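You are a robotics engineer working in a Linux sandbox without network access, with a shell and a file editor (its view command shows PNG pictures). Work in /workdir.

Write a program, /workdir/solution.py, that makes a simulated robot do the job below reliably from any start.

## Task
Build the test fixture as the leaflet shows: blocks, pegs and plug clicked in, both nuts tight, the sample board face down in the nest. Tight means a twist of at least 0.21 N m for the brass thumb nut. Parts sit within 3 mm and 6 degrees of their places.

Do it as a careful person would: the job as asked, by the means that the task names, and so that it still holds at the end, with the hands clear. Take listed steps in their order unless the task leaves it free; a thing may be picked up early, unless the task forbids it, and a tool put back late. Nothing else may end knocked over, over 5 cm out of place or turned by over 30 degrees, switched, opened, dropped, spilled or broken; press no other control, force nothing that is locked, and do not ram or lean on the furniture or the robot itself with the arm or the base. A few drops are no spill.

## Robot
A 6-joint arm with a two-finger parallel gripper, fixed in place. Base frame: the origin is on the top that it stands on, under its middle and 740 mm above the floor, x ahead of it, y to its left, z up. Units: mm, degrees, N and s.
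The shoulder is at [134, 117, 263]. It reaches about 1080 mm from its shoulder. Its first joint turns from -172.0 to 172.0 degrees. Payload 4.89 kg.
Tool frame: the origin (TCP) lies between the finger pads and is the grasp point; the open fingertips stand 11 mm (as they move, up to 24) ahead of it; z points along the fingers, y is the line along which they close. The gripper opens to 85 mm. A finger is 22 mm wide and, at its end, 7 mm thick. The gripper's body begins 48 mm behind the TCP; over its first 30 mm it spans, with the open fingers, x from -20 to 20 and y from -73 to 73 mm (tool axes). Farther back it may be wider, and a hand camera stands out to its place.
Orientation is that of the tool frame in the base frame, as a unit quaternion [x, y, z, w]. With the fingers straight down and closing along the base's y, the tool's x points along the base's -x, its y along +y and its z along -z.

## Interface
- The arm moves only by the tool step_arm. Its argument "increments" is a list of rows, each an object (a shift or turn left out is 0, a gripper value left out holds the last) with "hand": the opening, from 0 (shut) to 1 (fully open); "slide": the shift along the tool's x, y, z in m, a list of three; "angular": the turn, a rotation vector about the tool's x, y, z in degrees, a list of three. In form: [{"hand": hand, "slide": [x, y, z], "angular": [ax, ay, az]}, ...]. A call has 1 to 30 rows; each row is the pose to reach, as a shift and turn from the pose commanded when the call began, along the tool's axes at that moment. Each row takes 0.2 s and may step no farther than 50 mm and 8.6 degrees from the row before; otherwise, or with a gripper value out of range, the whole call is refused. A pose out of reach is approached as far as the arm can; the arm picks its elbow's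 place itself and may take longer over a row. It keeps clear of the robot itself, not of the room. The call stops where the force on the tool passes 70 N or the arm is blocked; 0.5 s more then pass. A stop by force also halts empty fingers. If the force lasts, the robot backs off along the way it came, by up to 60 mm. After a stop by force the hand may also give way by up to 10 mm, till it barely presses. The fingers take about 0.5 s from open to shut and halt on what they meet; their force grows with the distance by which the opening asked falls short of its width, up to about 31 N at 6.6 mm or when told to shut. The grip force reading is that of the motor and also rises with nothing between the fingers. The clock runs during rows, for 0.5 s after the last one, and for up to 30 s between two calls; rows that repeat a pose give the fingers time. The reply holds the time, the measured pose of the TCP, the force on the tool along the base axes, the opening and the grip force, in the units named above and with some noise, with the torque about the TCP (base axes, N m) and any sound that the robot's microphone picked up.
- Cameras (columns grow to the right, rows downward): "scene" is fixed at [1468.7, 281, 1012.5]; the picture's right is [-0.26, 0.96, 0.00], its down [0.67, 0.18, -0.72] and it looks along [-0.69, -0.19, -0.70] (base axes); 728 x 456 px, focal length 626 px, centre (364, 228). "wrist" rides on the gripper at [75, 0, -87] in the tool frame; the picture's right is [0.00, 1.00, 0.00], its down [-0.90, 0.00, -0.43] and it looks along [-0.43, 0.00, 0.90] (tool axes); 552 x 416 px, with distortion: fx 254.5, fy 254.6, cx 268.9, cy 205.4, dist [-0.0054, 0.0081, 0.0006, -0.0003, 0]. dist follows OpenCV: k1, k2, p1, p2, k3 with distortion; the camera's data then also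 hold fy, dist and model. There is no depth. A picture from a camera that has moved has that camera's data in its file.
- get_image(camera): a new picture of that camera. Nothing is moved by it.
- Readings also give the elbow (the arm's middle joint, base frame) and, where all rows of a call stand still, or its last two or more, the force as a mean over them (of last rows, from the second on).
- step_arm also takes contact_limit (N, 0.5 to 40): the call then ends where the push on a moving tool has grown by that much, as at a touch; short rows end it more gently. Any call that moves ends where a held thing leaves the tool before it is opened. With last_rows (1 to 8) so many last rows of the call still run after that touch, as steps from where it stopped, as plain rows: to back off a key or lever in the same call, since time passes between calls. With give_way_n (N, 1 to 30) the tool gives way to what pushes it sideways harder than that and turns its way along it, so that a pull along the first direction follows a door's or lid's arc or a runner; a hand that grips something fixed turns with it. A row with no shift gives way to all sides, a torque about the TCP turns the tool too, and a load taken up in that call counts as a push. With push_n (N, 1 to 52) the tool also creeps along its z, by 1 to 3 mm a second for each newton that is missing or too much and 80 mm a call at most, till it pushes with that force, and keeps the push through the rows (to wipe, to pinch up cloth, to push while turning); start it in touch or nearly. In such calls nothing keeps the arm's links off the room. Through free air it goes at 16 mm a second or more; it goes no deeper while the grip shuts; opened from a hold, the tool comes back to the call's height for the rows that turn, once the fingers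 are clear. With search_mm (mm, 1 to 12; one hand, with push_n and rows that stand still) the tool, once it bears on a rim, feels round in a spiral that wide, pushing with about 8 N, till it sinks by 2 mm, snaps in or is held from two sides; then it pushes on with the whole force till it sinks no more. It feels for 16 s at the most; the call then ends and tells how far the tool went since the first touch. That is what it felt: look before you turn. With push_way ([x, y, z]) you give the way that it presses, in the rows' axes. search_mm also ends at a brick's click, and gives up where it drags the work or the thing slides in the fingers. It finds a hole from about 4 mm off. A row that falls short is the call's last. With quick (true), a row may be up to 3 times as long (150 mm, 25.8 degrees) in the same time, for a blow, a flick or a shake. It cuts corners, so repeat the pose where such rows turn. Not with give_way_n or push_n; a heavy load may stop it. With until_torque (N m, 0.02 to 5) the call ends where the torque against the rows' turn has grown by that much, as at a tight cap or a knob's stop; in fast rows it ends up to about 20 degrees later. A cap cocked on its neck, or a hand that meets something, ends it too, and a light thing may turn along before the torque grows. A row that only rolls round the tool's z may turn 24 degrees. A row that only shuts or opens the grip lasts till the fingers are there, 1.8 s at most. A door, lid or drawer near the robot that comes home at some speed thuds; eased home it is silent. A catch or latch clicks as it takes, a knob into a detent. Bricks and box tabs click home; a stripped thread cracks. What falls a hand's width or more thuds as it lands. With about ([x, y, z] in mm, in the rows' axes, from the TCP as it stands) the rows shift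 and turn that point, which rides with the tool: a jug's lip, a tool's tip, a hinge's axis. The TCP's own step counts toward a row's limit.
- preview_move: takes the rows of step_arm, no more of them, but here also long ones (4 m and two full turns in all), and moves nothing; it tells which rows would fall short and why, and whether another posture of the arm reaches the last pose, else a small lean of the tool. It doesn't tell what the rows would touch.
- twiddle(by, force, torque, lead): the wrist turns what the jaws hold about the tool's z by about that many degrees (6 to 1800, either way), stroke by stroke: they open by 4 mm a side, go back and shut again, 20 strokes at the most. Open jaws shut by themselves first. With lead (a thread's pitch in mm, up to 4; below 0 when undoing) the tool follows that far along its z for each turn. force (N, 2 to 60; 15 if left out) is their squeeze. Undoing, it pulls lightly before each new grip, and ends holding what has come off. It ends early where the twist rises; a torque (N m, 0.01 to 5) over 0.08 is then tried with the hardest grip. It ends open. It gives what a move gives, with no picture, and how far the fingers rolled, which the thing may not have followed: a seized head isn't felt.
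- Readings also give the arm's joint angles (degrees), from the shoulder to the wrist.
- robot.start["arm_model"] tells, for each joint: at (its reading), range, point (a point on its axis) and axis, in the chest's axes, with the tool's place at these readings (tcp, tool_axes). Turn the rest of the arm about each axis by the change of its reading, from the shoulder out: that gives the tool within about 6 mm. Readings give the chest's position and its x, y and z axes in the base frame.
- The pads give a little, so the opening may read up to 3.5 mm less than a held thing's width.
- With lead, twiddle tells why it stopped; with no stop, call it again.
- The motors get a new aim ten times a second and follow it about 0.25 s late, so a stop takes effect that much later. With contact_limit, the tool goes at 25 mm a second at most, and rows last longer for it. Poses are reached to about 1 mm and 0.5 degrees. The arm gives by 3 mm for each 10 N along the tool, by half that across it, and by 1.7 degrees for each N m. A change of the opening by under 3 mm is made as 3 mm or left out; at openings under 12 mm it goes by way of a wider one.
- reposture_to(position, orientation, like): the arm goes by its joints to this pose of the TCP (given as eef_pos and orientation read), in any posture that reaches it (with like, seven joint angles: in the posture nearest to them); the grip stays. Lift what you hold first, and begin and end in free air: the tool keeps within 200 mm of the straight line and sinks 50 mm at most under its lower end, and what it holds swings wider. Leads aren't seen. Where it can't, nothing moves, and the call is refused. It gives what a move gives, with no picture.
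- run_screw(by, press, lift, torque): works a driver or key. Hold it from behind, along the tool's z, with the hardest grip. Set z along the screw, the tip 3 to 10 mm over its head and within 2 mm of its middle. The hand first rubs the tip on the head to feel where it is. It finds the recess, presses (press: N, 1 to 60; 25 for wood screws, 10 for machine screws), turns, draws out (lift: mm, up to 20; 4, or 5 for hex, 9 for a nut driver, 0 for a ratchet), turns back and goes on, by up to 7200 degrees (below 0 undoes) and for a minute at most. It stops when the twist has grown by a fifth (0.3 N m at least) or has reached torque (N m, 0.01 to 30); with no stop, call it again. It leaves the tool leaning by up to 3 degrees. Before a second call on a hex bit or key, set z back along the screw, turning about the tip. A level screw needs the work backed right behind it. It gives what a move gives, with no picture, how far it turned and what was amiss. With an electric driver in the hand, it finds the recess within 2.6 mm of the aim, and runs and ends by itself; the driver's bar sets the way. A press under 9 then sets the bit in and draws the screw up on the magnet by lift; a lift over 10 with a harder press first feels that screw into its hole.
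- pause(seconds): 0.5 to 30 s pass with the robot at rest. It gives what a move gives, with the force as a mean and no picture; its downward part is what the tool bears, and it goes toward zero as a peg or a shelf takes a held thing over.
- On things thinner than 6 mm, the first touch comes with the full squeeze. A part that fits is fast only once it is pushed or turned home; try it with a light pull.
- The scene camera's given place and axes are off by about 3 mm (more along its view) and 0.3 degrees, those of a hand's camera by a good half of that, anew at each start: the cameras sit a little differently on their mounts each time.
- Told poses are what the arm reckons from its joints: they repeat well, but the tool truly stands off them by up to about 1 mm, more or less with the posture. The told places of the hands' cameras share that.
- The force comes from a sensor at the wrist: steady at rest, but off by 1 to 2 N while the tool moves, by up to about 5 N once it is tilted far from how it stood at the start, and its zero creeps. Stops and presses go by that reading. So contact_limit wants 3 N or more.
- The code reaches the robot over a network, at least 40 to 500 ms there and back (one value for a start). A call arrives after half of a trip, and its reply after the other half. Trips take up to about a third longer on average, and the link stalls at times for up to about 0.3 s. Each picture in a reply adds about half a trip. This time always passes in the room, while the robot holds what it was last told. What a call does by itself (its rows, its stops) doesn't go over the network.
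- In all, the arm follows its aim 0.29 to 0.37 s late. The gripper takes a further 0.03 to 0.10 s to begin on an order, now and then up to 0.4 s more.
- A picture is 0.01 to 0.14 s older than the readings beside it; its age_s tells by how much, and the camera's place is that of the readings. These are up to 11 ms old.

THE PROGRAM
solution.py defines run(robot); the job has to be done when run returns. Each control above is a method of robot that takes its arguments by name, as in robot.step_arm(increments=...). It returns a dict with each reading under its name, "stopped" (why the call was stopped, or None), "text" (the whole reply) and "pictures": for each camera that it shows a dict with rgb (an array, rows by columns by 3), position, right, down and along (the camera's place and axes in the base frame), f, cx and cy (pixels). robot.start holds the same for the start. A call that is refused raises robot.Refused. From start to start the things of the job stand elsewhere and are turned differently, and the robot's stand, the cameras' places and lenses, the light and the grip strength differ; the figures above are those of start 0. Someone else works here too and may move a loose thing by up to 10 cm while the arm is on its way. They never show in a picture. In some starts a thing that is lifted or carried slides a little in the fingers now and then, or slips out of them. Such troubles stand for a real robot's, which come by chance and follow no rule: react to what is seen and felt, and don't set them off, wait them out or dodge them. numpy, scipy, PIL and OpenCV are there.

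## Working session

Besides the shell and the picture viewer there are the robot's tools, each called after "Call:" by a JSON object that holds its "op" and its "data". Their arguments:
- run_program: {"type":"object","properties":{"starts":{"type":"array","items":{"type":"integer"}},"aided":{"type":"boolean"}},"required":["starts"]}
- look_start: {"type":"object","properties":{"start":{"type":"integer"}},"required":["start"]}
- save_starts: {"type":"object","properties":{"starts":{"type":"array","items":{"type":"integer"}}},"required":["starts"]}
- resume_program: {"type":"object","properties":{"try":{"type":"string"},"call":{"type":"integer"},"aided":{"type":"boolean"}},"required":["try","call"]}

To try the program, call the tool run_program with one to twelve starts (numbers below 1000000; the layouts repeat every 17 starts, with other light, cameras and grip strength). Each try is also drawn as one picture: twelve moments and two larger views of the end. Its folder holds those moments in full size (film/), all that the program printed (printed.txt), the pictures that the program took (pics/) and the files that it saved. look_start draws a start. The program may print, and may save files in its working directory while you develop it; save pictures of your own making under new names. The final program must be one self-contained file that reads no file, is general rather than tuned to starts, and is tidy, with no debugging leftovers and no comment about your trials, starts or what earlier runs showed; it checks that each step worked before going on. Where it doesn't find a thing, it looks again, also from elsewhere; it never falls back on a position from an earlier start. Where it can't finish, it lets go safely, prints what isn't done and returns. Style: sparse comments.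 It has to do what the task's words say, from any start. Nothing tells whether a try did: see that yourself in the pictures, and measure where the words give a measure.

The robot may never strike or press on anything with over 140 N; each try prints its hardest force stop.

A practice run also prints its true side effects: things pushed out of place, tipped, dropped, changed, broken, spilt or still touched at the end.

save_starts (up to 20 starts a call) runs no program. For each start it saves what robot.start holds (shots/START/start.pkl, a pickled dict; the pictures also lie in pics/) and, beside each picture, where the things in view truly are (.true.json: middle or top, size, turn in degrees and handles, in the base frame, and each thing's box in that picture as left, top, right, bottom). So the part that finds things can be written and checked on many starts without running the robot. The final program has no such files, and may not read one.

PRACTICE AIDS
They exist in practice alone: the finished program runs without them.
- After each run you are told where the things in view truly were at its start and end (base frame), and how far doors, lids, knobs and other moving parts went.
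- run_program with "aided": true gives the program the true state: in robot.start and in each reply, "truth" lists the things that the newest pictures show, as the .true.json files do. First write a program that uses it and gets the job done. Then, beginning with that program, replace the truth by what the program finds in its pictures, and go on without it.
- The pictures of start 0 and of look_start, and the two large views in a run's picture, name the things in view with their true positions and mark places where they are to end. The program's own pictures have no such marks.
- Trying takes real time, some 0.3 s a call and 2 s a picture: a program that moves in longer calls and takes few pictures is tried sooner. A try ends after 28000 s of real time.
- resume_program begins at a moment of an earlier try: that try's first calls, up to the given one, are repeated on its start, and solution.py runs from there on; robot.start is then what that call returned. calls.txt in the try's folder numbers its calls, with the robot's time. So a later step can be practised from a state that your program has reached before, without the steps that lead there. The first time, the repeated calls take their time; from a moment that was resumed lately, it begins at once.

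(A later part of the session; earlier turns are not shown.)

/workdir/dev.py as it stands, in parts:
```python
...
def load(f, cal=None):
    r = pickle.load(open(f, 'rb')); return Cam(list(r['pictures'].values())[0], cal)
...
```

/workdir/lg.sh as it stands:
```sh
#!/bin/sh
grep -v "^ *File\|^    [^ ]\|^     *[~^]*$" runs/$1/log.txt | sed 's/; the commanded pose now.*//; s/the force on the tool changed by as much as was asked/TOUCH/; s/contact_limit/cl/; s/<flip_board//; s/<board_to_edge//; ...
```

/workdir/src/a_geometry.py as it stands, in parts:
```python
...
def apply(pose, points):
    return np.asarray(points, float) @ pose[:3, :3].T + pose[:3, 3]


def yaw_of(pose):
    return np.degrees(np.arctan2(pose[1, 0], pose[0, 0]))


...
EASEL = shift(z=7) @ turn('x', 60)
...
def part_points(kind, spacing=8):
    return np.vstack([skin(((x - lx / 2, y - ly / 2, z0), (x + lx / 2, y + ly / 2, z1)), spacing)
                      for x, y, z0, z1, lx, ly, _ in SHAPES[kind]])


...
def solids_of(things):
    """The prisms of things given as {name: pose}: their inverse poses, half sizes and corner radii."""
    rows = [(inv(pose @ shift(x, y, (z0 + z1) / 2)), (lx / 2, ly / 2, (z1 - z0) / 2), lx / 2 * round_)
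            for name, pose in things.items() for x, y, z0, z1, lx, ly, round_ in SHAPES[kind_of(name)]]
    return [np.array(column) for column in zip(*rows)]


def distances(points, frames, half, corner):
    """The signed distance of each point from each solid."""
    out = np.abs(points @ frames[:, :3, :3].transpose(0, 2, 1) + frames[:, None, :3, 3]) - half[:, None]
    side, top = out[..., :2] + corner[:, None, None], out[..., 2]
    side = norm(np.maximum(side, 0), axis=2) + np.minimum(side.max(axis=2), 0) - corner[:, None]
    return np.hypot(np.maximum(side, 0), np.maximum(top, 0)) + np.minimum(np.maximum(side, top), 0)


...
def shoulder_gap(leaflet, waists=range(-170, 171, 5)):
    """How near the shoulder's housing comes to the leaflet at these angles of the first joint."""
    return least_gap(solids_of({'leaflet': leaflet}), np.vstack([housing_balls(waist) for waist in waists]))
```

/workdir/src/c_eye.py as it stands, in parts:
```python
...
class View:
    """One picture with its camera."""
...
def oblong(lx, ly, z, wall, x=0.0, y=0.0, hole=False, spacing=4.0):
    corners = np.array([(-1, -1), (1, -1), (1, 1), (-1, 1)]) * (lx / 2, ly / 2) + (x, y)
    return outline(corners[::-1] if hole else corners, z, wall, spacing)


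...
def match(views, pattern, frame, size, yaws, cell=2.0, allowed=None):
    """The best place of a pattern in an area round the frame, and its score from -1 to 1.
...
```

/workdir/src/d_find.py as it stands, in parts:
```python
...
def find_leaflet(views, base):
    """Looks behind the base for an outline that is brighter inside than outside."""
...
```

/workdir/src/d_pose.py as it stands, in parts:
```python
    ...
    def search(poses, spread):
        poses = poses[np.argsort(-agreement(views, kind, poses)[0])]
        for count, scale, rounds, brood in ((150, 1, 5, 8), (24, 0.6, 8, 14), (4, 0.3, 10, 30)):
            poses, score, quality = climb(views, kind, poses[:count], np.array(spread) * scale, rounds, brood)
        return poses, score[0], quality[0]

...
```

Call:
{"op": "run_program", "data": {"starts": [200,201,202,203,204,205,206,207,208,209,210,211], "aided": false}}

```text
start 200: the program ran to its end; ended at 1123 s after 487 calls; force stops 0; side effects: none; picture: runs/035_start200/film.png
truly, at the start (base frame, mm): nest plate middle [674.0, 328.0, 16.0], turned 30.0 degrees; green spring middle [703.0, 166.0, 19.0], turned 47.0 degrees; green spring middle [730.0, 195.0, 19.0], turned 47.0 degrees; green spring middle [758.0, 224.0, 19.0], turned 47.0 degrees; green spring middle [785.0, 254.0, 19.0], turned 47.0 degrees; sample board middle [323.0, -110.0, 19.0], turned -83.0 degrees; red probe block middle [357.0, -249.0, 23.0], turned 40.0 degrees; yellow probe block middle [416.0, -200.0, 23.0], turned 40.0 degrees; blue probe block middle [299.0, -298.0, 23.0], turned 40.0 degrees; coil coupler middle [328.0, -273.0, 19.0], turned 40.0 degrees; brass thumb nut middle [854.0, 254.0, 21.0], turned 47.0 degrees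; brass thumb nut middle [817.0, 288.0, 21.0], turned 47.0 degrees; white guide peg middle [740.0, 132.0, 18.0], turned 47.0 degrees; white guide peg middle [767.0, 161.0, 18.0], turned 47.0 degrees; white guide peg middle [794.0, 190.0, 18.0], turned 47.0 degrees; white guide peg middle [822.0, 219.0, 18.0], turned 47.0 degrees
truly, at the end (base frame, mm): nest plate middle [453.0, 70.0, 72.0], turned 45.0 degrees; green spring middle [361.0, 49.0, 45.0], turned 25.0 degrees; green spring middle [473.0, 162.0, 45.0], turned 45.0 degrees; sample board middle [453.0, 70.0, 71.0], turned 135.0 degrees; brass thumb nut middle [431.0, -21.0, 73.0], turned 20.0 degrees; brass thumb nut middle [474.0, 163.0, 73.0], turned -170.0 degrees; white guide peg middle [406.0, 75.0, 71.0], turned -45.0 degrees; white guide peg middle [457.0, 24.0, 71.0], turned -135.0 degrees; white guide peg middle [461.0, 105.0, 71.0], turned 45.0 degrees; white guide peg middle [499.0, 66.0, 71.0], turned 45.0 degrees; coding plug middle [540.0, 158.0, 47.0], turned 45.0 degrees; leaflet middle [356.0, 258.0, 133.0], turned 33.0 degrees
The fixture is built.

start 201: the program ran to its end; ended at 1002 s after 436 calls; force stops 0; side effects: none; picture: runs/035_start201/film.png
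truly, at the start (base frame, mm): nest plate middle [632.0, 394.0, 16.0], turned 60.0 degrees; green spring middle [650.0, 205.0, 19.0], turned 25.0 degrees; green spring middle [686.0, 222.0, 19.0], turned 25.0 degrees; green spring middle [723.0, 239.0, 19.0], turned 25.0 degrees; green spring middle [759.0, 256.0, 19.0], turned 25.0 degrees; sample board middle [251.0, -43.0, 19.0], turned -39.0 degrees; red probe block middle [331.0, -139.0, 23.0], turned 38.0 degrees; yellow probe block middle [391.0, -92.0, 23.0], turned 38.0 degrees; blue probe block middle [271.0, -186.0, 23.0], turned 38.0 degrees; coil coupler middle [301.0, -163.0, 19.0], turned 38.0 degrees; brass thumb nut middle [823.0, 231.0, 21.0], turned 25.0 degrees; brass thumb nut middle [801.0, 276.0, 21.0], turned 25.0 degrees; white guide peg middle [671.0, 160.0, 18.0], turned 25.0 degrees; white guide peg middle [707.0, 177.0, 18.0], turned 25.0 degrees; white guide peg middle [744.0, 194.0, 18.0], turned 25.0 degrees; white guide peg middle [780.0, 211.0, 18.0], turned 25.0 degrees
truly, at the end (base frame, mm): nest plate middle [452.0, 70.0, 72.0], turned 45.0 degrees; green spring middle [361.0, 49.0, 45.0], turned 45.0 degrees; green spring middle [474.0, 162.0, 45.0], turned 45.0 degrees; sample board middle [453.0, 70.0, 71.0], turned 135.0 degrees; yellow probe block middle [444.0, 62.0, 43.0], turned 45.0 degrees; brass thumb nut middle [431.0, -21.0, 73.0], turned 21.0 degrees; brass thumb nut middle [474.0, 163.0, 73.0], turned 5.0 degrees; white guide peg middle [406.0, 74.0, 71.0], turned -45.0 degrees; white guide peg middle [456.0, 24.0, 71.0], turned -135.0 degrees; white guide peg middle [460.0, 105.0, 71.0], turned 45.0 degrees; white guide peg middle [499.0, 66.0, 71.0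], turned -45.0 degrees; coding plug middle [540.0, 158.0, 47.0], turned 45.0 degrees; leaflet middle [300.0, 304.0, 133.0], turned 46.0 degrees
The fixture is built.

start 202: the program ran to its end; ended at 1001 s after 375 calls; force stops 0; side effects: none; picture: runs/035_start202/film.png
truly, at the start (base frame, mm): nest plate middle [640.0, 324.0, 16.0], turned 44.0 degrees; green spring middle [636.0, 89.0, 19.0], turned 45.0 degrees; green spring middle [664.0, 118.0, 19.0], turned 45.0 degrees; green spring middle [693.0, 146.0, 19.0], turned 45.0 degrees; green spring middle [721.0, 174.0, 19.0], turned 45.0 degrees; sample board middle [238.0, -26.0, 19.0], turned -78.0 degrees; red probe block middle [320.0, -201.0, 23.0], turned 42.0 degrees; yellow probe block middle [376.0, -149.0, 23.0], turned 42.0 degrees; blue probe block middle [264.0, -252.0, 23.0], turned 42.0 degrees; coil coupler middle [292.0, -226.0, 19.0], turned 42.0 degrees; brass thumb nut middle [790.0, 171.0, 21.0], turned 45.0 degrees; brass thumb nut middle [755.0, 207.0, 21.0], turned 45.0 degrees; white guide peg middle [671.0, 54.0, 18.0], turned 45.0 degrees; white guide peg middle [699.0, 82.0, 18.0], turned 45.0 degrees; white guide peg middle [728.0, 110.0, 18.0], turned 45.0 degrees; white guide peg middle [756.0, 138.0, 18.0], turned 45.0 degrees
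truly, at the end (base frame, mm): nest plate middle [452.0, 70.0, 72.0], turned 45.0 degrees; green spring middle [360.0, 50.0, 45.0], turned 45.0 degrees; green spring middle [474.0, 163.0, 45.0], turned 45.0 degrees; sample board middle [452.0, 71.0, 71.0], turned 135.0 degrees; yellow probe block middle [444.0, 62.0, 43.0], turned 45.0 degrees; brass thumb nut middle [431.0, -21.0, 73.0], turned -12.0 degrees; brass thumb nut middle [474.0, 163.0, 73.0], turned -8.0 degrees; white guide peg middle [406.0, 74.0, 71.0], turned -135.0 degrees; white guide peg middle [456.0, 24.0, 71.0], turned -135.0 degrees; white guide peg middle [460.0, 105.0, 71.0], turned 135.0 degrees; white guide peg middle [499.0, 66.0, 71.0], turned -45.0 degrees; coding plug middle [540.0, 159.0, 47.0], turned 45.0 degrees; leaflet middle [335.0, 300.0, 133.0], turned 41.0 degrees
The fixture is built.

start 203: the program ran to its end; ended at 958 s after 431 calls; force stops 0; side effects: none; picture: runs/035_start203/film.png
truly, at the start (base frame, mm): nest plate middle [668.0, 325.0, 16.0], turned 61.0 degrees; green spring middle [666.0, 113.0, 19.0], turned 46.0 degrees; green spring middle [694.0, 141.0, 19.0], turned 46.0 degrees; green spring middle [722.0, 170.0, 19.0], turned 46.0 degrees; green spring middle [749.0, 199.0, 19.0], turned 46.0 degrees; sample board middle [278.0, -53.0, 19.0], turned -39.0 degrees; red probe block middle [390.0, -195.0, 23.0], turned 39.0 degrees; yellow probe block middle [449.0, -148.0, 23.0], turned 39.0 degrees; blue probe block middle [331.0, -243.0, 23.0], turned 39.0 degrees; coil coupler middle [360.0, -219.0, 19.0], turned 39.0 degrees; brass thumb nut middle [818.0, 199.0, 21.0], turned 46.0 degrees; brass thumb nut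 middle [782.0, 233.0, 21.0], turned 46.0 degrees; white guide peg middle [703.0, 78.0, 18.0], turned 46.0 degrees; white guide peg middle [730.0, 107.0, 18.0], turned 46.0 degrees; white guide peg middle [758.0, 136.0, 18.0], turned 46.0 degrees; white guide peg middle [785.0, 165.0, 18.0], turned 46.0 degrees
truly, at the end (base frame, mm): nest plate middle [453.0, 70.0, 72.0], turned 45.0 degrees; green spring middle [360.0, 50.0, 45.0], turned 45.0 degrees; green spring middle [474.0, 163.0, 45.0], turned 45.0 degrees; sample board middle [453.0, 71.0, 71.0], turned 135.0 degrees; brass thumb nut middle [431.0, -21.0, 73.0], turned 17.0 degrees; brass thumb nut middle [474.0, 163.0, 73.0], turned 21.0 degrees; white guide peg middle [406.0, 74.0, 71.0], turned -135.0 degrees; white guide peg middle [457.0, 24.0, 71.0], turned -135.0 degrees; white guide peg middle [461.0, 105.0, 71.0], turned 45.0 degrees; white guide peg middle [499.0, 66.0, 71.0], turned 45.0 degrees; coding plug middle [540.0, 159.0, 47.0], turned 45.0 degrees; leaflet middle [282.0, 331.0, 133.0], turned 32.0 degrees
Stopped: the leaflet may not be back in its place.
The fixture is built.

start 204: the program ran to its end; ended at 1141 s after 427 calls; force stops 0; side effects: none; picture: runs/035_start204/film.png
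truly, at the start (base frame, mm): nest plate middle [645.0, 337.0, 16.0], turned 25.0 degrees; green spring middle [683.0, 158.0, 19.0], turned 41.0 degrees; green spring middle [713.0, 184.0, 19.0], turned 41.0 degrees; green spring middle [743.0, 210.0, 19.0], turned 41.0 degrees; green spring middle [774.0, 236.0, 19.0], turned 41.0 degrees; sample board middle [284.0, -3.0, 19.0], turned -61.0 degrees; red probe block middle [318.0, -185.0, 23.0], turned 43.0 degrees; yellow probe block middle [374.0, -134.0, 23.0], turned 43.0 degrees; blue probe block middle [262.0, -236.0, 23.0], turned 43.0 degrees; coil coupler middle [290.0, -211.0, 19.0], turned 43.0 degrees; brass thumb nut middle [842.0, 229.0, 21.0], turned 41.0 degrees; brass thumb nut middle [810.0, 267.0, 21.0], turned 41.0 degrees; white guide peg middle [715.0, 120.0, 18.0], turned 41.0 degrees; white guide peg middle [745.0, 146.0, 18.0], turned 41.0 degrees; white guide peg middle [776.0, 172.0, 18.0], turned 41.0 degrees; white guide peg middle [806.0, 198.0, 18.0], turned 41.0 degrees
truly, at the end (base frame, mm): nest plate middle [453.0, 70.0, 72.0], turned 45.0 degrees; green spring middle [545.0, 92.0, 45.0], turned 45.0 degrees; green spring middle [474.0, 163.0, 45.0], turned 45.0 degrees; sample board middle [453.0, 70.0, 71.0], turned 135.0 degrees; blue probe block middle [456.0, 74.0, 43.0], turned 45.0 degrees; brass thumb nut middle [431.0, -21.0, 73.0], turned 16.0 degrees; brass thumb nut middle [474.0, 163.0, 73.0], turned 19.0 degrees; white guide peg middle [406.0, 74.0, 71.0], turned -135.0 degrees; white guide peg middle [457.0, 24.0, 71.0], turned -134.0 degrees; white guide peg middle [461.0, 105.0, 71.0], turned 135.0 degrees; white guide peg middle [499.0, 66.0, 71.0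], turned -45.0 degrees; coding plug middle [541.0, 159.0, 47.0], turned 45.0 degrees; sample rest middle [284.0, -3.0, 7.0], turned 29.0 degrees; leaflet middle [306.0, 357.0, 133.0], turned 39.0 degrees; probe block holder middle [318.0, -185.0, 7.0], turned 43.0 degrees; spring holder middle [763.0, 194.0, 7.0], turned 41.0 degrees
The fixture is built.

start 205: the program ran to its end; ended at 844 s after 357 calls; force stops 0; side effects: none; picture: runs/035_start205/film.png
truly, at the start (base frame, mm): nest plate middle [286.0, -156.0, 16.0], turned 87.0 degrees; green spring middle [441.0, -330.0, 19.0], turned 92.0 degrees; green spring middle [440.0, -290.0, 19.0], turned 92.0 degrees; green spring middle [439.0, -250.0, 19.0], turned 92.0 degrees; green spring middle [438.0, -210.0, 19.0], turned 92.0 degrees; sample board middle [262.0, -733.0, 19.0], turned 4.0 degrees; red probe block middle [390.0, -760.0, 23.0], turned 113.0 degrees; yellow probe block middle [360.0, -690.0, 23.0], turned 113.0 degrees; blue probe block middle [420.0, -830.0, 23.0], turned 113.0 degrees; coil coupler middle [405.0, -795.0, 19.0], turned 113.0 degrees; brass thumb nut middle [486.0, -161.0, 21.0], turned 92.0 degrees; brass thumb nut middle [436.0, -163.0, 21.0], turned 92.0 degrees; white guide peg middle [491.0, -328.0, 18.0], turned 92.0 degrees; white guide peg middle [490.0, -288.0, 18.0], turned 92.0 degrees; white guide peg middle [489.0, -248.0, 18.0], turned 92.0 degrees; white guide peg middle [488.0, -208.0, 18.0], turned 92.0 degrees
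truly, at the end (base frame, mm): nest plate middle [320.0, -480.0, 72.0], turned 90.0 degrees; sample board middle [319.0, -481.0, 71.0], turned 180.0 degrees; brass thumb nut middle [370.0, -560.0, 73.0], turned 66.0 degrees; brass thumb nut middle [270.0, -400.0, 73.0], turned 61.0 degrees; white guide peg middle [284.0, -510.0, 71.0], turned 0.0 degrees; white guide peg middle [355.0, -510.0, 71.0], turned -90.0 degrees; white guide peg middle [301.0, -450.0, 71.0], turned 180.0 degrees; white guide peg middle [355.0, -450.0, 71.0], turned 0.0 degrees; coding plug middle [320.0, -356.0, 47.0], turned 90.0 degrees; leaflet middle [86.0, -538.0, 133.0], turned 97.0 degrees; spring holder middle [464.0, -244.0, 7.0], turned 92.0 degrees; sample rest middle [262.0, -733.0, 7.0], turned 94.0 degrees; probe block holder middle [390.0, -760.0, 7.0], turned 113.0 degrees
The fixture is built.

start 206: the program ran to its end; ended at 1004 s after 432 calls; force stops 0; side effects: none; picture: runs/035_start206/film.png
truly, at the start (base frame, mm): nest plate middle [622.0, 418.0, 16.0], turned 53.0 degrees; green spring middle [710.0, 179.0, 19.0], turned 63.0 degrees; green spring middle [728.0, 215.0, 19.0], turned 63.0 degrees; green spring middle [746.0, 251.0, 19.0], turned 63.0 degrees; green spring middle [764.0, 286.0, 19.0], turned 63.0 degrees; sample board middle [205.0, -106.0, 19.0], turned -22.0 degrees; red probe block middle [302.0, -199.0, 23.0], turned 64.0 degrees; yellow probe block middle [335.0, -131.0, 23.0], turned 64.0 degrees; blue probe block middle [269.0, -268.0, 23.0], turned 64.0 degrees; coil coupler middle [286.0, -234.0, 19.0], turned 64.0 degrees; brass thumb nut middle [830.0, 306.0, 21.0], turned 63.0 degrees; brass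 thumb nut middle [785.0, 328.0, 21.0], turned 63.0 degrees; white guide peg middle [754.0, 157.0, 18.0], turned 63.0 degrees; white guide peg middle [772.0, 192.0, 18.0], turned 63.0 degrees; white guide peg middle [790.0, 228.0, 18.0], turned 63.0 degrees; white guide peg middle [808.0, 264.0, 18.0], turned 63.0 degrees
truly, at the end (base frame, mm): nest plate middle [452.0, 70.0, 72.0], turned 45.0 degrees; green spring middle [361.0, 49.0, 45.0], turned 45.0 degrees; green spring middle [473.0, 163.0, 45.0], turned 45.0 degrees; sample board middle [453.0, 69.0, 71.0], turned 135.0 degrees; yellow probe block middle [444.0, 62.0, 43.0], turned 45.0 degrees; brass thumb nut middle [431.0, -21.0, 73.0], turned 20.0 degrees; brass thumb nut middle [474.0, 163.0, 73.0], turned 21.0 degrees; white guide peg middle [406.0, 74.0, 71.0], turned -45.0 degrees; white guide peg middle [457.0, 23.0, 71.0], turned -135.0 degrees; white guide peg middle [460.0, 105.0, 71.0], turned 135.0 degrees; white guide peg middle [499.0, 66.0, 71.0], turned -45.0 degrees; coding plug middle [540.0, 159.0, 47.0], turned 45.0 degrees; leaflet middle [299.0, 331.0, 133.0], turned 57.0 degrees
The fixture is built.

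start 207: the program ran to its end; ended at 1216 s after 519 calls; force stops 0; side effects: none; picture: runs/035_start207/film.png
truly, at the start (base frame, mm): nest plate middle [621.0, 417.0, 16.0], turned 65.0 degrees; green spring middle [715.0, 164.0, 19.0], turned 61.0 degrees; green spring middle [734.0, 199.0, 19.0], turned 61.0 degrees; green spring middle [754.0, 234.0, 19.0], turned 61.0 degrees; green spring middle [773.0, 269.0, 19.0], turned 61.0 degrees; sample board middle [271.0, -117.0, 19.0], turned -23.0 degrees; red probe block middle [363.0, -210.0, 23.0], turned 46.0 degrees; yellow probe block middle [416.0, -156.0, 23.0], turned 46.0 degrees; blue probe block middle [310.0, -265.0, 23.0], turned 46.0 degrees; coil coupler middle [337.0, -238.0, 19.0], turned 46.0 degrees; brass thumb nut middle [840.0, 285.0, 21.0], turned 61.0 degrees; brass thumb nut middle [796.0, 310.0, 21.0], turned 61.0 degrees; white guide peg middle [758.0, 140.0, 18.0], turned 61.0 degrees; white guide peg middle [778.0, 175.0, 18.0], turned 61.0 degrees; white guide peg middle [797.0, 210.0, 18.0], turned 61.0 degrees; white guide peg middle [817.0, 244.0, 18.0], turned 61.0 degrees
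truly, at the end (base frame, mm): nest plate middle [452.0, 70.0, 72.0], turned 45.0 degrees; green spring middle [432.0, -22.0, 45.0], turned 45.0 degrees; green spring middle [361.0, 49.0, 45.0], turned 47.0 degrees; green spring middle [545.0, 91.0, 45.0], turned 45.0 degrees; green spring middle [473.0, 162.0, 45.0], turned 97.0 degrees; sample board middle [452.0, 71.0, 71.0], turned 133.0 degrees; brass thumb nut middle [431.0, -21.0, 73.0], turned 26.0 degrees; brass thumb nut middle [474.0, 163.0, 73.0], turned 22.0 degrees; white guide peg middle [405.0, 75.0, 71.0], turned 134.0 degrees; white guide peg middle [457.0, 24.0, 71.0], turned -135.0 degrees; white guide peg middle [460.0, 105.0, 71.0], turned 135.0 degrees; white guide peg middle [499.0, 66.0, 71.0], turned 135.0 degrees; coding plug middle [540.0, 159.0, 47.0], turned 45.0 degrees; leaflet middle [281.0, 319.0, 133.0], turned 45.0 degrees
The fixture is built.

start 208: the program ran to its end; ended at 1003 s after 389 calls; force stops 0; side effects: none; picture: runs/035_start208/film.png
truly, at the start (base frame, mm): nest plate middle [668.0, 387.0, 16.0], turned 20.0 degrees; green spring middle [734.0, 172.0, 19.0], turned 46.0 degrees; green spring middle [761.0, 201.0, 19.0], turned 46.0 degrees; green spring middle [789.0, 230.0, 19.0], turned 46.0 degrees; green spring middle [817.0, 259.0, 19.0], turned 46.0 degrees; sample board middle [253.0, -132.0, 19.0], turned -77.0 degrees; red probe block middle [353.0, -232.0, 23.0], turned 34.0 degrees; yellow probe block middle [416.0, -190.0, 23.0], turned 34.0 degrees; blue probe block middle [290.0, -275.0, 23.0], turned 34.0 degrees; coil coupler middle [322.0, -254.0, 19.0], turned 34.0 degrees; brass thumb nut middle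 [885.0, 258.0, 21.0], turned 46.0 degrees; brass thumb nut middle [849.0, 293.0, 21.0], turned 46.0 degrees; white guide peg middle [770.0, 137.0, 18.0], turned 46.0 degrees; white guide peg middle [798.0, 166.0, 18.0], turned 46.0 degrees; white guide peg middle [825.0, 195.0, 18.0], turned 46.0 degrees; white guide peg middle [853.0, 224.0, 18.0], turned 46.0 degrees
truly, at the end (base frame, mm): nest plate middle [453.0, 70.0, 72.0], turned 45.0 degrees; green spring middle [432.0, -22.0, 45.0], turned 45.0 degrees; green spring middle [361.0, 49.0, 45.0], turned -46.0 degrees; green spring middle [544.0, 91.0, 45.0], turned 45.0 degrees; green spring middle [474.0, 163.0, 45.0], turned 45.0 degrees; sample board middle [453.0, 70.0, 71.0], turned 135.0 degrees; yellow probe block middle [444.0, 62.0, 43.0], turned 45.0 degrees; brass thumb nut middle [431.0, -21.0, 73.0], turned 15.0 degrees; brass thumb nut middle [474.0, 163.0, 73.0], turned -13.0 degrees; white guide peg middle [406.0, 74.0, 71.0], turned 45.0 degrees; white guide peg middle [457.0, 24.0, 71.0], turned -135.0 degrees; white guide peg middle [461.0, 105.0, 71.0], turned 135.0 degrees; white guide peg middle [499.0, 66.0, 71.0], turned 135.0 degrees; coding plug middle [540.0, 158.0, 47.0], turned 45.0 degrees; leaflet middle [301.0, 309.0, 133.0], turned 53.0 degrees
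The fixture is built.

start 209: the program ran to its end; ended at 885 s after 362 calls; force stops 0; side effects: none; picture: runs/035_start209/film.png
truly, at the start (base frame, mm): nest plate middle [654.0, 379.0, 16.0], turned 73.0 degrees; green spring middle [662.0, 114.0, 19.0], turned 43.0 degrees; green spring middle [691.0, 141.0, 19.0], turned 43.0 degrees; green spring middle [720.0, 169.0, 19.0], turned 43.0 degrees; green spring middle [749.0, 196.0, 19.0], turned 43.0 degrees; sample board middle [227.0, -99.0, 19.0], turned -40.0 degrees; red probe block middle [437.0, -157.0, 23.0], turned 39.0 degrees; yellow probe block middle [496.0, -109.0, 23.0], turned 39.0 degrees; blue probe block middle [378.0, -205.0, 23.0], turned 39.0 degrees; coil coupler middle [407.0, -181.0, 19.0], turned 39.0 degrees; brass thumb nut middle [818.0, 191.0, 21.0], turned 43.0 degrees; brass thumb nut middle [784.0, 228.0, 21.0], turned 43.0 degrees; white guide peg middle [696.0, 77.0, 18.0], turned 43.0 degrees; white guide peg middle [725.0, 105.0, 18.0], turned 43.0 degrees; white guide peg middle [754.0, 132.0, 18.0], turned 43.0 degrees; white guide peg middle [783.0, 159.0, 18.0], turned 43.0 degrees
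truly, at the end (base frame, mm): nest plate middle [452.0, 71.0, 72.0], turned 45.0 degrees; green spring middle [361.0, 49.0, 45.0], turned 45.0 degrees; green spring middle [474.0, 162.0, 45.0], turned 45.0 degrees; sample board middle [453.0, 71.0, 71.0], turned 135.0 degrees; yellow probe block middle [444.0, 62.0, 43.0], turned 45.0 degrees; brass thumb nut middle [431.0, -21.0, 73.0], turned 17.0 degrees; brass thumb nut middle [474.0, 163.0, 73.0], turned 20.0 degrees; white guide peg middle [406.0, 75.0, 71.0], turned -135.0 degrees; white guide peg middle [456.0, 24.0, 71.0], turned -135.0 degrees; white guide peg middle [460.0, 105.0, 71.0], turned 135.0 degrees; white guide peg middle [499.0, 66.0, 71.0], turned -45.0 degrees; coding plug middle [541.0, 158.0, 47.0], turned 45.0 degrees; leaflet middle [297.0, 319.0, 133.0], turned 55.0 degrees
The fixture is built.

start 210: the program ran to its end; ended at 950 s after 380 calls; force stops 0; side effects: none; picture: runs/035_start210/film.png
truly, at the start (base frame, mm): nest plate middle [681.0, 356.0, 16.0], turned 49.0 degrees; green spring middle [717.0, 222.0, 19.0], turned 46.0 degrees; green spring middle [745.0, 251.0, 19.0], turned 46.0 degrees; green spring middle [772.0, 280.0, 19.0], turned 46.0 degrees; green spring middle [800.0, 309.0, 19.0], turned 46.0 degrees; sample board middle [293.0, -42.0, 19.0], turned -57.0 degrees; red probe block middle [401.0, -138.0, 23.0], turned 34.0 degrees; yellow probe block middle [464.0, -96.0, 23.0], turned 34.0 degrees; blue probe block middle [339.0, -181.0, 23.0], turned 34.0 degrees; coil coupler middle [370.0, -159.0, 19.0], turned 34.0 degrees; brass thumb nut middle [868.0, 308.0, 21.0], turned 46.0 degrees; brass thumb nut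 middle [832.0, 343.0, 21.0], turned 46.0 degrees; white guide peg middle [753.0, 187.0, 18.0], turned 46.0 degrees; white guide peg middle [781.0, 216.0, 18.0], turned 46.0 degrees; white guide peg middle [808.0, 245.0, 18.0], turned 46.0 degrees; white guide peg middle [836.0, 274.0, 18.0], turned 46.0 degrees
truly, at the end (base frame, mm): nest plate middle [453.0, 70.0, 72.0], turned 45.0 degrees; green spring middle [361.0, 50.0, 45.0], turned 45.0 degrees; green spring middle [545.0, 92.0, 45.0], turned 50.0 degrees; green spring middle [474.0, 162.0, 45.0], turned 45.0 degrees; sample board middle [453.0, 71.0, 71.0], turned 134.0 degrees; brass thumb nut middle [431.0, -21.0, 73.0], turned 17.0 degrees; brass thumb nut middle [474.0, 163.0, 73.0], turned 20.0 degrees; white guide peg middle [406.0, 75.0, 71.0], turned 44.0 degrees; white guide peg middle [457.0, 23.0, 71.0], turned -135.0 degrees; white guide peg middle [461.0, 105.0, 71.0], turned 45.0 degrees; white guide peg middle [499.0, 66.0, 71.0], turned 44.0 degrees; coding plug middle [540.0, 158.0, 47.0], turned 45.0 degrees; leaflet middle [321.0, 284.0, 133.0], turned 44.0 degrees
The fixture is built.

start 211: the program ran to its end; ended at 1188 s after 465 calls; force stops 0; side effects: none; picture: runs/035_start211/film.png
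truly, at the start (base frame, mm): nest plate middle [605.0, 309.0, 16.0], turned 24.0 degrees; green spring middle [701.0, 197.0, 19.0], turned 43.0 degrees; green spring middle [730.0, 224.0, 19.0], turned 43.0 degrees; green spring middle [759.0, 252.0, 19.0], turned 43.0 degrees; green spring middle [789.0, 279.0, 19.0], turned 43.0 degrees; sample board middle [288.0, -7.0, 19.0], turned -54.0 degrees; red probe block middle [370.0, -177.0, 23.0], turned 46.0 degrees; yellow probe block middle [424.0, -123.0, 23.0], turned 46.0 degrees; blue probe block middle [317.0, -231.0, 23.0], turned 46.0 degrees; coil coupler middle [344.0, -204.0, 19.0], turned 46.0 degrees; brass thumb nut middle [857.0, 275.0, 21.0], turned 43.0 degrees; brass thumb nut middle [823.0, 311.0, 21.0], turned 43.0 degrees; white guide peg middle [735.0, 161.0, 18.0], turned 43.0 degrees; white guide peg middle [764.0, 188.0, 18.0], turned 43.0 degrees; white guide peg middle [794.0, 215.0, 18.0], turned 43.0 degrees; white guide peg middle [823.0, 243.0, 18.0], turned 43.0 degrees
truly, at the end (base frame, mm): nest plate middle [453.0, 70.0, 72.0], turned 45.0 degrees; green spring middle [361.0, 50.0, 45.0], turned 45.0 degrees; green spring middle [473.0, 163.0, 45.0], turned 45.0 degrees; sample board middle [452.0, 71.0, 71.0], turned 134.0 degrees; brass thumb nut middle [431.0, -21.0, 73.0], turned 17.0 degrees; brass thumb nut middle [474.0, 163.0, 73.0], turned 17.0 degrees; white guide peg middle [406.0, 75.0, 71.0], turned 45.0 degrees; white guide peg middle [457.0, 24.0, 71.0], turned -135.0 degrees; white guide peg middle [461.0, 105.0, 71.0], turned -45.0 degrees; white guide peg middle [499.0, 66.0, 71.0], turned 45.0 degrees; coding plug middle [540.0, 158.0, 47.0], turned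 45.0 degrees; leaflet middle [311.0, 293.0, 133.0], turned 40.0 degrees
The fixture is built.
```

View /workdir/runs/035_start203/film.png

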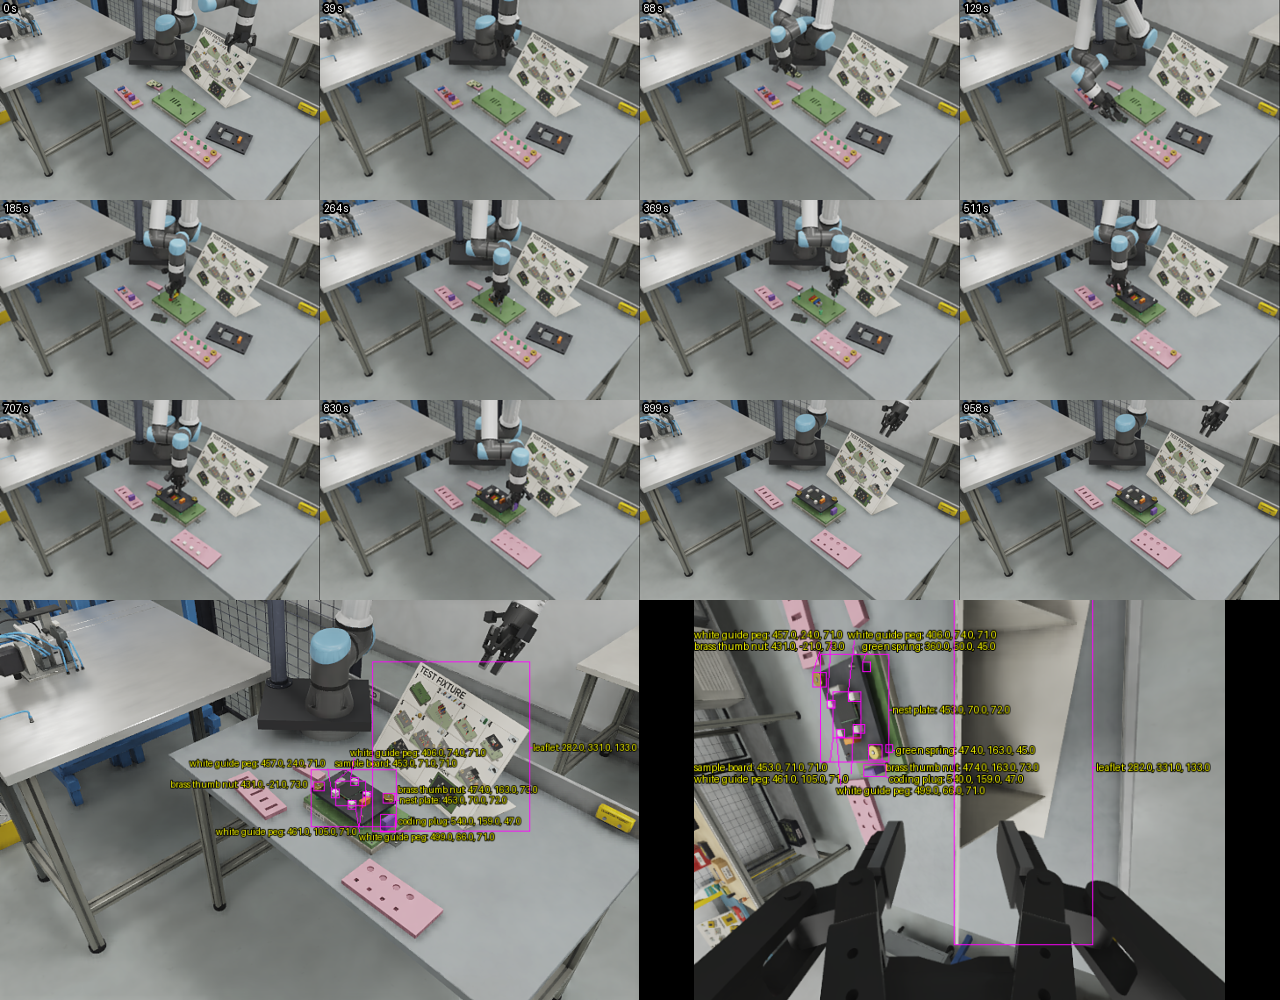

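```bash
cd /workdir && cp solution.py final_035.py && ls runs/035_start203 runs/035_start203/pics | tr '\n' ' ' | cut -c1-1500; echo; ls shots | tr '\n' ' '; python - <<'E'
import json,glob
for s in range(17):
    for f in glob.glob(f'shots/{s}/pics/*scene*.true.json')[:1]:
        d=json.load(open(f)); d=d if isinstance(d,list) else d.get('things',d)
        print(s,[(t['centre'],t['yaw']) for t in d if 'leaflet' in t['name']])
E
```

```text
runs/035_start203: calls.txt film film.png pics printed.txt solution.py  runs/035_start203/pics: 000_scene.json 000_scene.png 000_wrist.json 000_wrist.png 004_wrist.json 004_wrist.png 017_scene.json 017_scene.png 020_wrist.json 020_wrist.png 024_wrist.json 024_wrist.png 027_wrist.json 027_wrist.png 030_wrist.json 030_wrist.png 032_wrist.json 032_wrist.png 035_wrist.json 035_wrist.png 053_wrist.json 053_wrist.png 069_wrist.json 069_wrist.png 071_wrist.json 071_wrist.png 087_wrist.json 087_wrist.png 101_wrist.json 101_wrist.png 117_wrist.json 117_wrist.png 135_wrist.json 135_wrist.png 147_wrist.json 147_wrist.png 150_wrist.json 150_wrist.png 167_wrist.json 167_wrist.png 169_wrist.json 169_wrist.png 184_wrist.json 184_wrist.png 186_wrist.json 186_wrist.png 200_wrist.json 200_wrist.png 202_wrist.json 202_wrist.png 215_wrist.json 215_wrist.png 218_wrist.json 218_wrist.png 301_wrist.json 301_wrist.png 350_wrist.json 350_wrist.png 363_wrist.json 363_wrist.png 380_wrist.json 380_wrist.png 394_wrist.json 394_wrist.png 406_wrist.json 406_wrist.png 421_wrist.json 421_wrist.png 434_wrist.json 434_wrist.png 438_scene.json 438_scene.png 449_scene.json 449_scene.png 462_scene.json 462_scene.png 472_scene.json 472_scene.png 

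0 1 10 11 12 13 14 15 16 17 18 19 2 20 21 22 23 24 25 26 27 28 29 3 30 31 32 33 39 4 43 47 5 6 7 8 9 0 []
1 []
2 []
3 []
4 []
5 []
6 []
7 []
8 []
9 []
10 []
11 []
12 []
13 []
14 []
15 []
16 []
```

```bash
cd /workdir && ./lg.sh 034_start118 200 | grep -n -i "leaflet" | cut -c1-200 | head -50; tail -45 runs/035_start203/calls.txt | tr '\n' ';'
```

```text
3:      fit fit_flat<find_leaflet<first_look [-0.85 -0.69 -0.69] 0.96
9:      fit fit_flat<find_leaflet<first_look [ 6.67 -0.23  1.28] 0.95
13:5 t24 travel<move_leaflet<clear_leaflet 23  [175.4,393.5,345.3] F [0.8,0.9,0.6] tq [-0.02,0.14,-0.08] o 50.4 g 0.1 
14:6 t26 move_leaflet<clear_leaflet 3  [187.9,374.5,306.0] F [-0.4,1.3,0.7] tq [-0.06,0.0,-0.02] o 50.4 g 0.1 
15:7 t28 settle<move_leaflet<clear_leaflet 5 {'cl': 5} [199.5,356.2,267.4] F [-0.3,1.3,0.4] tq [-0.1,-0.01,-0.03] o 50.4 g 0.1 
16:8 t30 settle<move_leaflet<clear_leaflet 2  [200.4,355.1,267.3] F [-0.3,1.2,0.7] tq [-0.07,0.02,-0.02] o 50.4 g 0.2 
17:9 t31 settle<move_leaflet<clear_leaflet 2  [199.2,355.3,267.4] F [-0.1,0.9,0.4] tq [-0.05,0.04,-0.03] o 50.4 g 0.0 
18:10 t32 so<move_leaflet<clear_leaflet 1  [199.1,355.4,267.4] F [-0.6,1.3,0.0] tq [-0.04,0.05,-0.09] o 2.8 g 19.8 
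19:11 t34 move_leaflet<clear_leaflet 4  [199.3,355.5,273.5] F [0.1,0.8,-3.5] tq [0.0,-0.01,0.01] o 2.8 g 19.8 
20:12 t39 move_leaflet<clear_leaflet 22 {'cl': 8} [293.7,410.6,274.9] F [-0.1,0.2,-2.6] tq [-0.08,-0.04,0.17] o 3.2 g 19.7 
21:13 t41 move_leaflet<clear_leaflet 5  [293.6,410.6,267.4] F [-0.1,0.0,-1.4] tq [0.0,-0.07,0.15] o 3.2 g 20.1 
22:14 t42 so<let_go<move_leaflet<clear_leaflet 1  [293.7,410.7,267.5] F [-0.5,0.9,0.1] tq [-0.07,-0.04,0.0] o 50.8 g 0.1 
23:15 t44 back_off<let_go<move_leaflet<clear_leaflet 6  [276.1,452.0,345.7] F [-0.4,0.5,-0.6] tq [-0.05,-0.05,0.0] o 50.8 g 0.0 
24:16 PIC 002_clear_leaflet_ 
25:      fit fit_flat<find_leaflet<see_leaflet<clear_leaflet [-1.5   1.34  0.6 ] 0.99
569:449 PIC 059_return_leaflet_ 
570:      fit fit_flat<find_leaflet<see_leaflet<return_leaflet<l [ 2.37 -1.33 -0.28] 0.97
571:450 t1052 travel<move_leaflet<return_leaflet<leave 27  [274.6,452.4,343.4] F [-0.6,0.9,-0.2] tq [-0.07,-0.07,0.02] o 50.0 g 0.1 
572:451 t1053 move_leaflet<return_leaflet<leave 3  [283.9,431.8,304.5] F [-0.7,1.3,0.6] tq [-0.08,-0.04,0.02] o 50.0 g 0.1 
573:452 t1056 settle<move_leaflet<return_leaflet<leave 5 {'cl': 5} [293.1,411.1,266.4] F [0.1,1.2,0.4] tq [-0.09,0.05,-0.03] o 50.0 g 0.0 
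574:453 t1057 settle<move_leaflet<return_leaflet<leave 2  [293.1,411.0,266.6] F [0.0,0.9,0.2] tq [-0.04,0.02,-0.01] o 50.0 g 0.0 
575:454 t1058 settle<move_leaflet<return_leaflet<leave 2  [294.0,409.8,267.5] F [-0.6,0.6,0.2] tq [-0.02,-0.04,0.03] o 50.0 g 0.1 
576:455 t1060 settle<move_leaflet<return_leaflet<leave 2  [293.0,410.6,267.0] F [-0.2,0.8,0.1] tq [-0.04,0.0,0.0] o 50.0 g 0.0 
577:456 t1061 so<move_leaflet<return_leaflet<leave 1  [293.1,410.4,267.4] F [0.3,-0.4,1.8] tq [-0.12,-0.03,0.15] o 3.2 g 20.2 
578:457 t1063 move_leaflet<return_leaflet<leave 4  [293.6,410.6,274.4] F [0.1,0.1,-3.7] tq [0.01,-0.11,0.1] o 2.8 g 19.5 
579:458 t1064 move_leaflet<return_leaflet<leave 4 {'cl': 8} [279.8,396.4,274.0] F [0.2,0.0,-2.6] tq [0.09,-0.17,0.12] o 2.8 g 19.5 
580:459 t1066 move_leaflet<return_leaflet<leave 5  [280.1,396.3,268.5] F [1.7,0.3,-1.9] tq [0.0,0.06,0.08] o 3.2 g 19.1 
581:460 t1067 so<let_go<move_leaflet<return_leaflet<l 1  [279.9,396.3,268.1] F [0.2,0.8,0.1] tq [-0.03,0.05,-0.02] o 50.4 g 0.1 
582:461 t1069 back_off<let_go<move_leaflet<return_leaflet<leav 6  [261.9,438.3,345.1] F [-0.4,0.4,0.2] tq [0.0,-0.04,0.02] o 50.4 g 0.0 
583:462 PIC 060_return_leaflet_ 
584:      fit fit_flat<find_leaflet<see_leaflet<return_leaflet<l [ 4.14 -0.31  1.15] 0.95
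387 874.2 s get_image;388 884.2 s step_arm;389 885.5 s step_arm;390 888.2 s step_arm;391 889.2 s step_arm;392 890.5 s step_arm;393 892.0 s step_arm;394 893.7 s step_arm;395 895.4 s step_arm;396 897.3 s step_arm;397 899.2 s step_arm;398 899.2 s get_image;399 904.1 s step_arm;400 905.4 s step_arm;401 908.1 s step_arm;402 909.1 s step_arm;403 910.2 s step_arm;404 911.3 s step_arm;405 912.6 s step_arm;406 914.1 s step_arm;407 915.6 s step_arm;408 917.3 s step_arm;409 918.6 s step_arm;410 920.5 s step_arm;411 920.5 s get_image;412 925.6 s step_arm;413 926.8 s step_arm;414 929.5 s step_arm;415 930.8 s step_arm;416 932.4 s step_arm;417 933.9 s step_arm;418 935.6 s step_arm;419 936.9 s step_arm;420 938.8 s step_arm;421 938.8 s get_image;422 943.8 s step_arm;423 945.1 s step_arm;424 947.8 s step_arm;425 948.9 s step_arm;426 950.1 s step_arm;427 951.6 s step_arm;428 953.1 s step_arm;429 954.8 s step_arm;430 955.9 s step_arm;431 957.8 s step_arm;
```

```bash
cd /workdir && cat devlib.py | head -50; cat runs/035_start203/pics/438_scene.json | cut -c1-600
```

```text
import pickle, glob, sys, time, os
for f in sorted(os.path.basename(g)[:-3] for g in glob.glob('/workdir/src/[a-y]_*.py')):
    if os.path.exists(f'/workdir/src/{f}.py'): exec(open(f'/workdir/src/{f}.py').read())
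np.set_printoptions(suppress=True, precision=2, linewidth=170)
def loadv(f):
    r = pickle.load(open(f,'rb')); cam = list(r['pictures'])[0]
    v = View(r['pictures'][cam], r['tool'] if cam=='wrist' else None, r['opening']); v.truth = r.get('truth', []); v.r = r
    return v
def save(name, ims, cols=1):
    h = max(i.shape[0] for i in ims); w = max(i.shape[1] for i in ims)
    S = np.zeros(((len(ims) + cols - 1) // cols * h, cols * w, 3), np.uint8)
    for k, im in enumerate(ims): S[k // cols * h:k // cols * h + im.shape[0], k % cols * w:k % cols * w + im.shape[1]] = im
    cv2.imwrite(name, S[..., ::-1])
def draw(v, models, sc=1, mask=True):
    im = v.rgb.copy()
    if mask: im[v.free == 0, 2] = 120
    im = cv2.resize(im, None, fx=sc, fy=sc, interpolation=cv2.INTER_CUBIC)
    for m in models:
        for u in (v.project(m[:, :3]) + .5) * sc - .5:
            if abs(u).max() < 9000: cv2.circle(im, tuple(np.round(u).astype(int)), 1 if sc > 1 else 0, (255, 0, 0), -1)
    return im
{"position": [1574.0, 15.3, 989.7], "right": [-0.0366, 0.9993, 0.0], "down": [0.6506, 0.0238, -0.759], "along": [-0.7585, -0.0277, -0.6511], "f": 626.4, "cx": 364.0, "cy": 228.0, "age_s": 0.069}
```

```bash
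cd /workdir && python - <<'E'
import glob,re,numpy as np
for d in sorted(glob.glob('runs/02[79]_*')+glob.glob('runs/03[0-4]_*')):
    try: L=open(d+'/log.txt').read().split('\n')
    except: continue
    P=[(l.split()[2],eval(re.search(r'\[[-\d., ]+\]',l).group())) for l in L if re.match(r'\d+ t\d+ set_opening<(let_go<)?move_leaflet',l)]
    if P:
        a=np.array(P[0][1]); s=int(d.split('start')[1])
        print(d[5:],s%17,' '.join('%s%.0f'%('|' if 'let_go' in w else '',np.linalg.norm(np.array(p)[:2]-a[:2])) for w,p in P))
E
```

```text
027_start2 2 0 |71 71 |21
027_start4 4 0 |122 116 |61
027_start6 6 0 |115 109 |60
027_start7 7 0 |67 66 |20
027_start9 9 0 |134 130 |74
029_start10 10 0 |14
029_start12 12 0 |123 118 |47
029_start13 13 0 |132 128 |61
029_start14 14 0 |85 84 |33
029_start15 15 0 |45 44 |1
029_start16 16 0 |110 110 |90
030_start19 2 0 |75 75 |20
030_start20 3 0 |45 45 |1
030_start21 4 0 |123 117 |66
031_start3 3 0 |57 57 |21
032_start100 15 0 |45 45 |1
032_start104 2 0 |71 70 |20
032_start105 3 0 |44 45 |20
032_start106 4 0 |122 117 |74
032_start107 5 0 |129 123 |80
032_start108 6 0 |115 109 |74
032_start109 7 0 |41 52 |42 42 |1
032_start111 9 0 |134 130 |64
033_start22 5 0 |122 117 |64
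033_start26 9 0 |150 145 |83
034_start107 5 0 |129 123 |90
034_start112 10 0 |13
034_start114 12 0 |107 102 |42
034_start115 13 0 |132 128 |61
034_start116 14 0 |96 96 |48
034_start117 15 0 |45 45 |1
034_start118 16 0 |110 109 |91
034_start121 2 0 |76 76 |21
034_start122 3 0 |45 44 |0
```

```bash
cd /workdir && export OMP_NUM_THREADS=1 OPENBLAS_NUM_THREADS=1 && cat > lf.py <<'E'
from devlib import *
import re
for d in sorted(glob.glob('runs/034_*')+glob.glob('runs/027_*')+glob.glob('runs/032_start10[468]')):
    fs=sorted(glob.glob(d+'/*.pkl'))
    if not any('leaflet' in f for f in fs): continue
    r=pickle.load(open([f for f in fs if 'clear_leaflet' in f][0],'rb'))
    L=open(d+'/log.txt').read().split('\n')
    P=[eval(re.search(r'\[[-\d., ]+\]',l).group()) for l in L if re.match(r'\d+ t\d+ set_opening<(let_go<)?move_leaflet',l)]
    import json
    sc=json.load(open(d+'/pics/000_scene.json')); sc['rgb']=cv2.imread(d+'/pics/000_scene.png')[...,::-1].copy()
    last=pickle.load(open(fs[-1],'rb'))
    home,q=find_leaflet([View(sc)],last['at']['base'])
    foot = apply(inv(EASEL), oblong(420, 192, 4, 0, 0, 96, spacing=15)[:, :3])
    at=last['at']
    out=[]
    for nm,pts in (('sheet',part_points('leaflet',25)),('foot',foot)):
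        W=apply(home,pts)
        for o in at:
            if o in ('table','leaflet'): continue
            g=distances(W,*solids_of({o:at[o]})).min(axis=0)
            if g.min()<12: out.append(f'{nm}-{o} {g.min():.0f}@{W[g.argmin()].round()}')
    print(d[5:],int(d.split('start')[1])%17,home[:2,3].round(),'%.0f q%.2f'%(yaw_of(home),q),'far %.0f'%apply(inv(at['base'])@home,foot)[:,1].max(),'sh %.0f'%shoulder_gap(home),out)
E
python lf.py
```

```text
027_start2 2 [375. 255.] 62 q0.85 far 429 sh -37 ['foot-stand -4@[138. 144.   4.]']
027_start4 4 [339. 227.] 62 q0.63 far 437 sh -68 ['foot-stand -4@[103. 113.   4.]']
027_start6 6 [366. 187.] 55 q0.90 far 367 sh -69 ['foot-stand -4@[117. 106.   4.]']
027_start7 7 [370. 215.] 45 q0.60 far 354 sh -31 ['foot-stand -4@[148. 139.   4.]']
027_start9 9 [360. 181.] 54 q0.99 far 366 sh -70 ['foot-stand -4@[111. 100.   4.]']
032_start104 2 [374. 265.] 61 q0.96 far 436 sh -32 ['foot-stand -2@[152. 147.   4.]']
032_start106 4 [337. 222.] 64 q0.67 far 437 sh -70 ['foot-stand -4@[104. 103.   4.]']
032_start108 6 [359. 185.] 55 q0.88 far 371 sh -70 ['foot-stand -4@[110. 103.   4.]']
034_start107 5 [344. 214.] 65 q0.92 far 430 sh -69 ['foot-stand -4@[113.  91.   4.]']
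034_start112 10 [379. 257.] 44 q1.00 far 381 sh -1 []
034_start114 12 [391. 187.] 56 q0.61 far 353 sh -67 ['foot-stand -4@[144. 101.   4.]']
034_start115 13 [382. 145.] 48 q0.77 far 305 sh -67 ['foot-stand -4@[125.  93.   4.]']
034_start116 14 [367. 210.] 51 q0.56 far 371 sh -49 ['foot-stand -4@[114. 146.   4.]']
034_start117 15 [395. 222.] 41 q0.87 far 352 sh -16 []
034_start118 16 [286. 219.] 33 q0.96 far 454 sh -9 ['sheet-stand -33@[ 96. 120.  46.]', 'foot-stand -4@[111. 105.   4.]']
034_start121 2 [378. 260.] 61 q0.59 far 427 sh -30 ['foot-stand 0@[154. 145.   4.]']
034_start122 3 [353. 255.] 46 q0.76 far 398 sh -19 ['sheet-stand 6@[160. 145. 102.]', 'foot-stand 3@[157. 151.   4.]']
```

```bash
cd /workdir && grep -H "move_leaflet" runs/*/log.txt | grep -i "stopped in" | sed 's/the force on the tool changed by as much as was asked.*/TOUCH/; s/runs.//; s/log.txt://' | cut -c1-210 | head -30; grep -h -o "side effects:.*" runs/*/printed.txt | sort | uniq -c | head; python - <<'E'
import cv2,numpy as np
a=cv2.imread('runs/035_start203/pics/000_scene.png')[20:260,270:600]; b=cv2.imread('runs/034_start107/pics/000_scene.png')
c=cv2.imread('runs/034_start115/pics/000_scene.png')
cv2.imwrite('v/a.png',np.vstack([np.hstack([cv2.resize(a,(728,456),interpolation=cv2.INTER_CUBIC),b]),np.hstack([c,cv2.imread('runs/034_start114/pics/000_scene.png')])]))
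E
```

```text
034_start107/361 t859 move_leaflet<return_leaflet<leave 10 {'contact_limit': 8} [243.6, 368.4, 275.3] F [-2.7, -0.9, 0.9] tq [0.15, -0.21, 0.07] o 2.7 g 32.8 stopped in row 10: TOUCH
```

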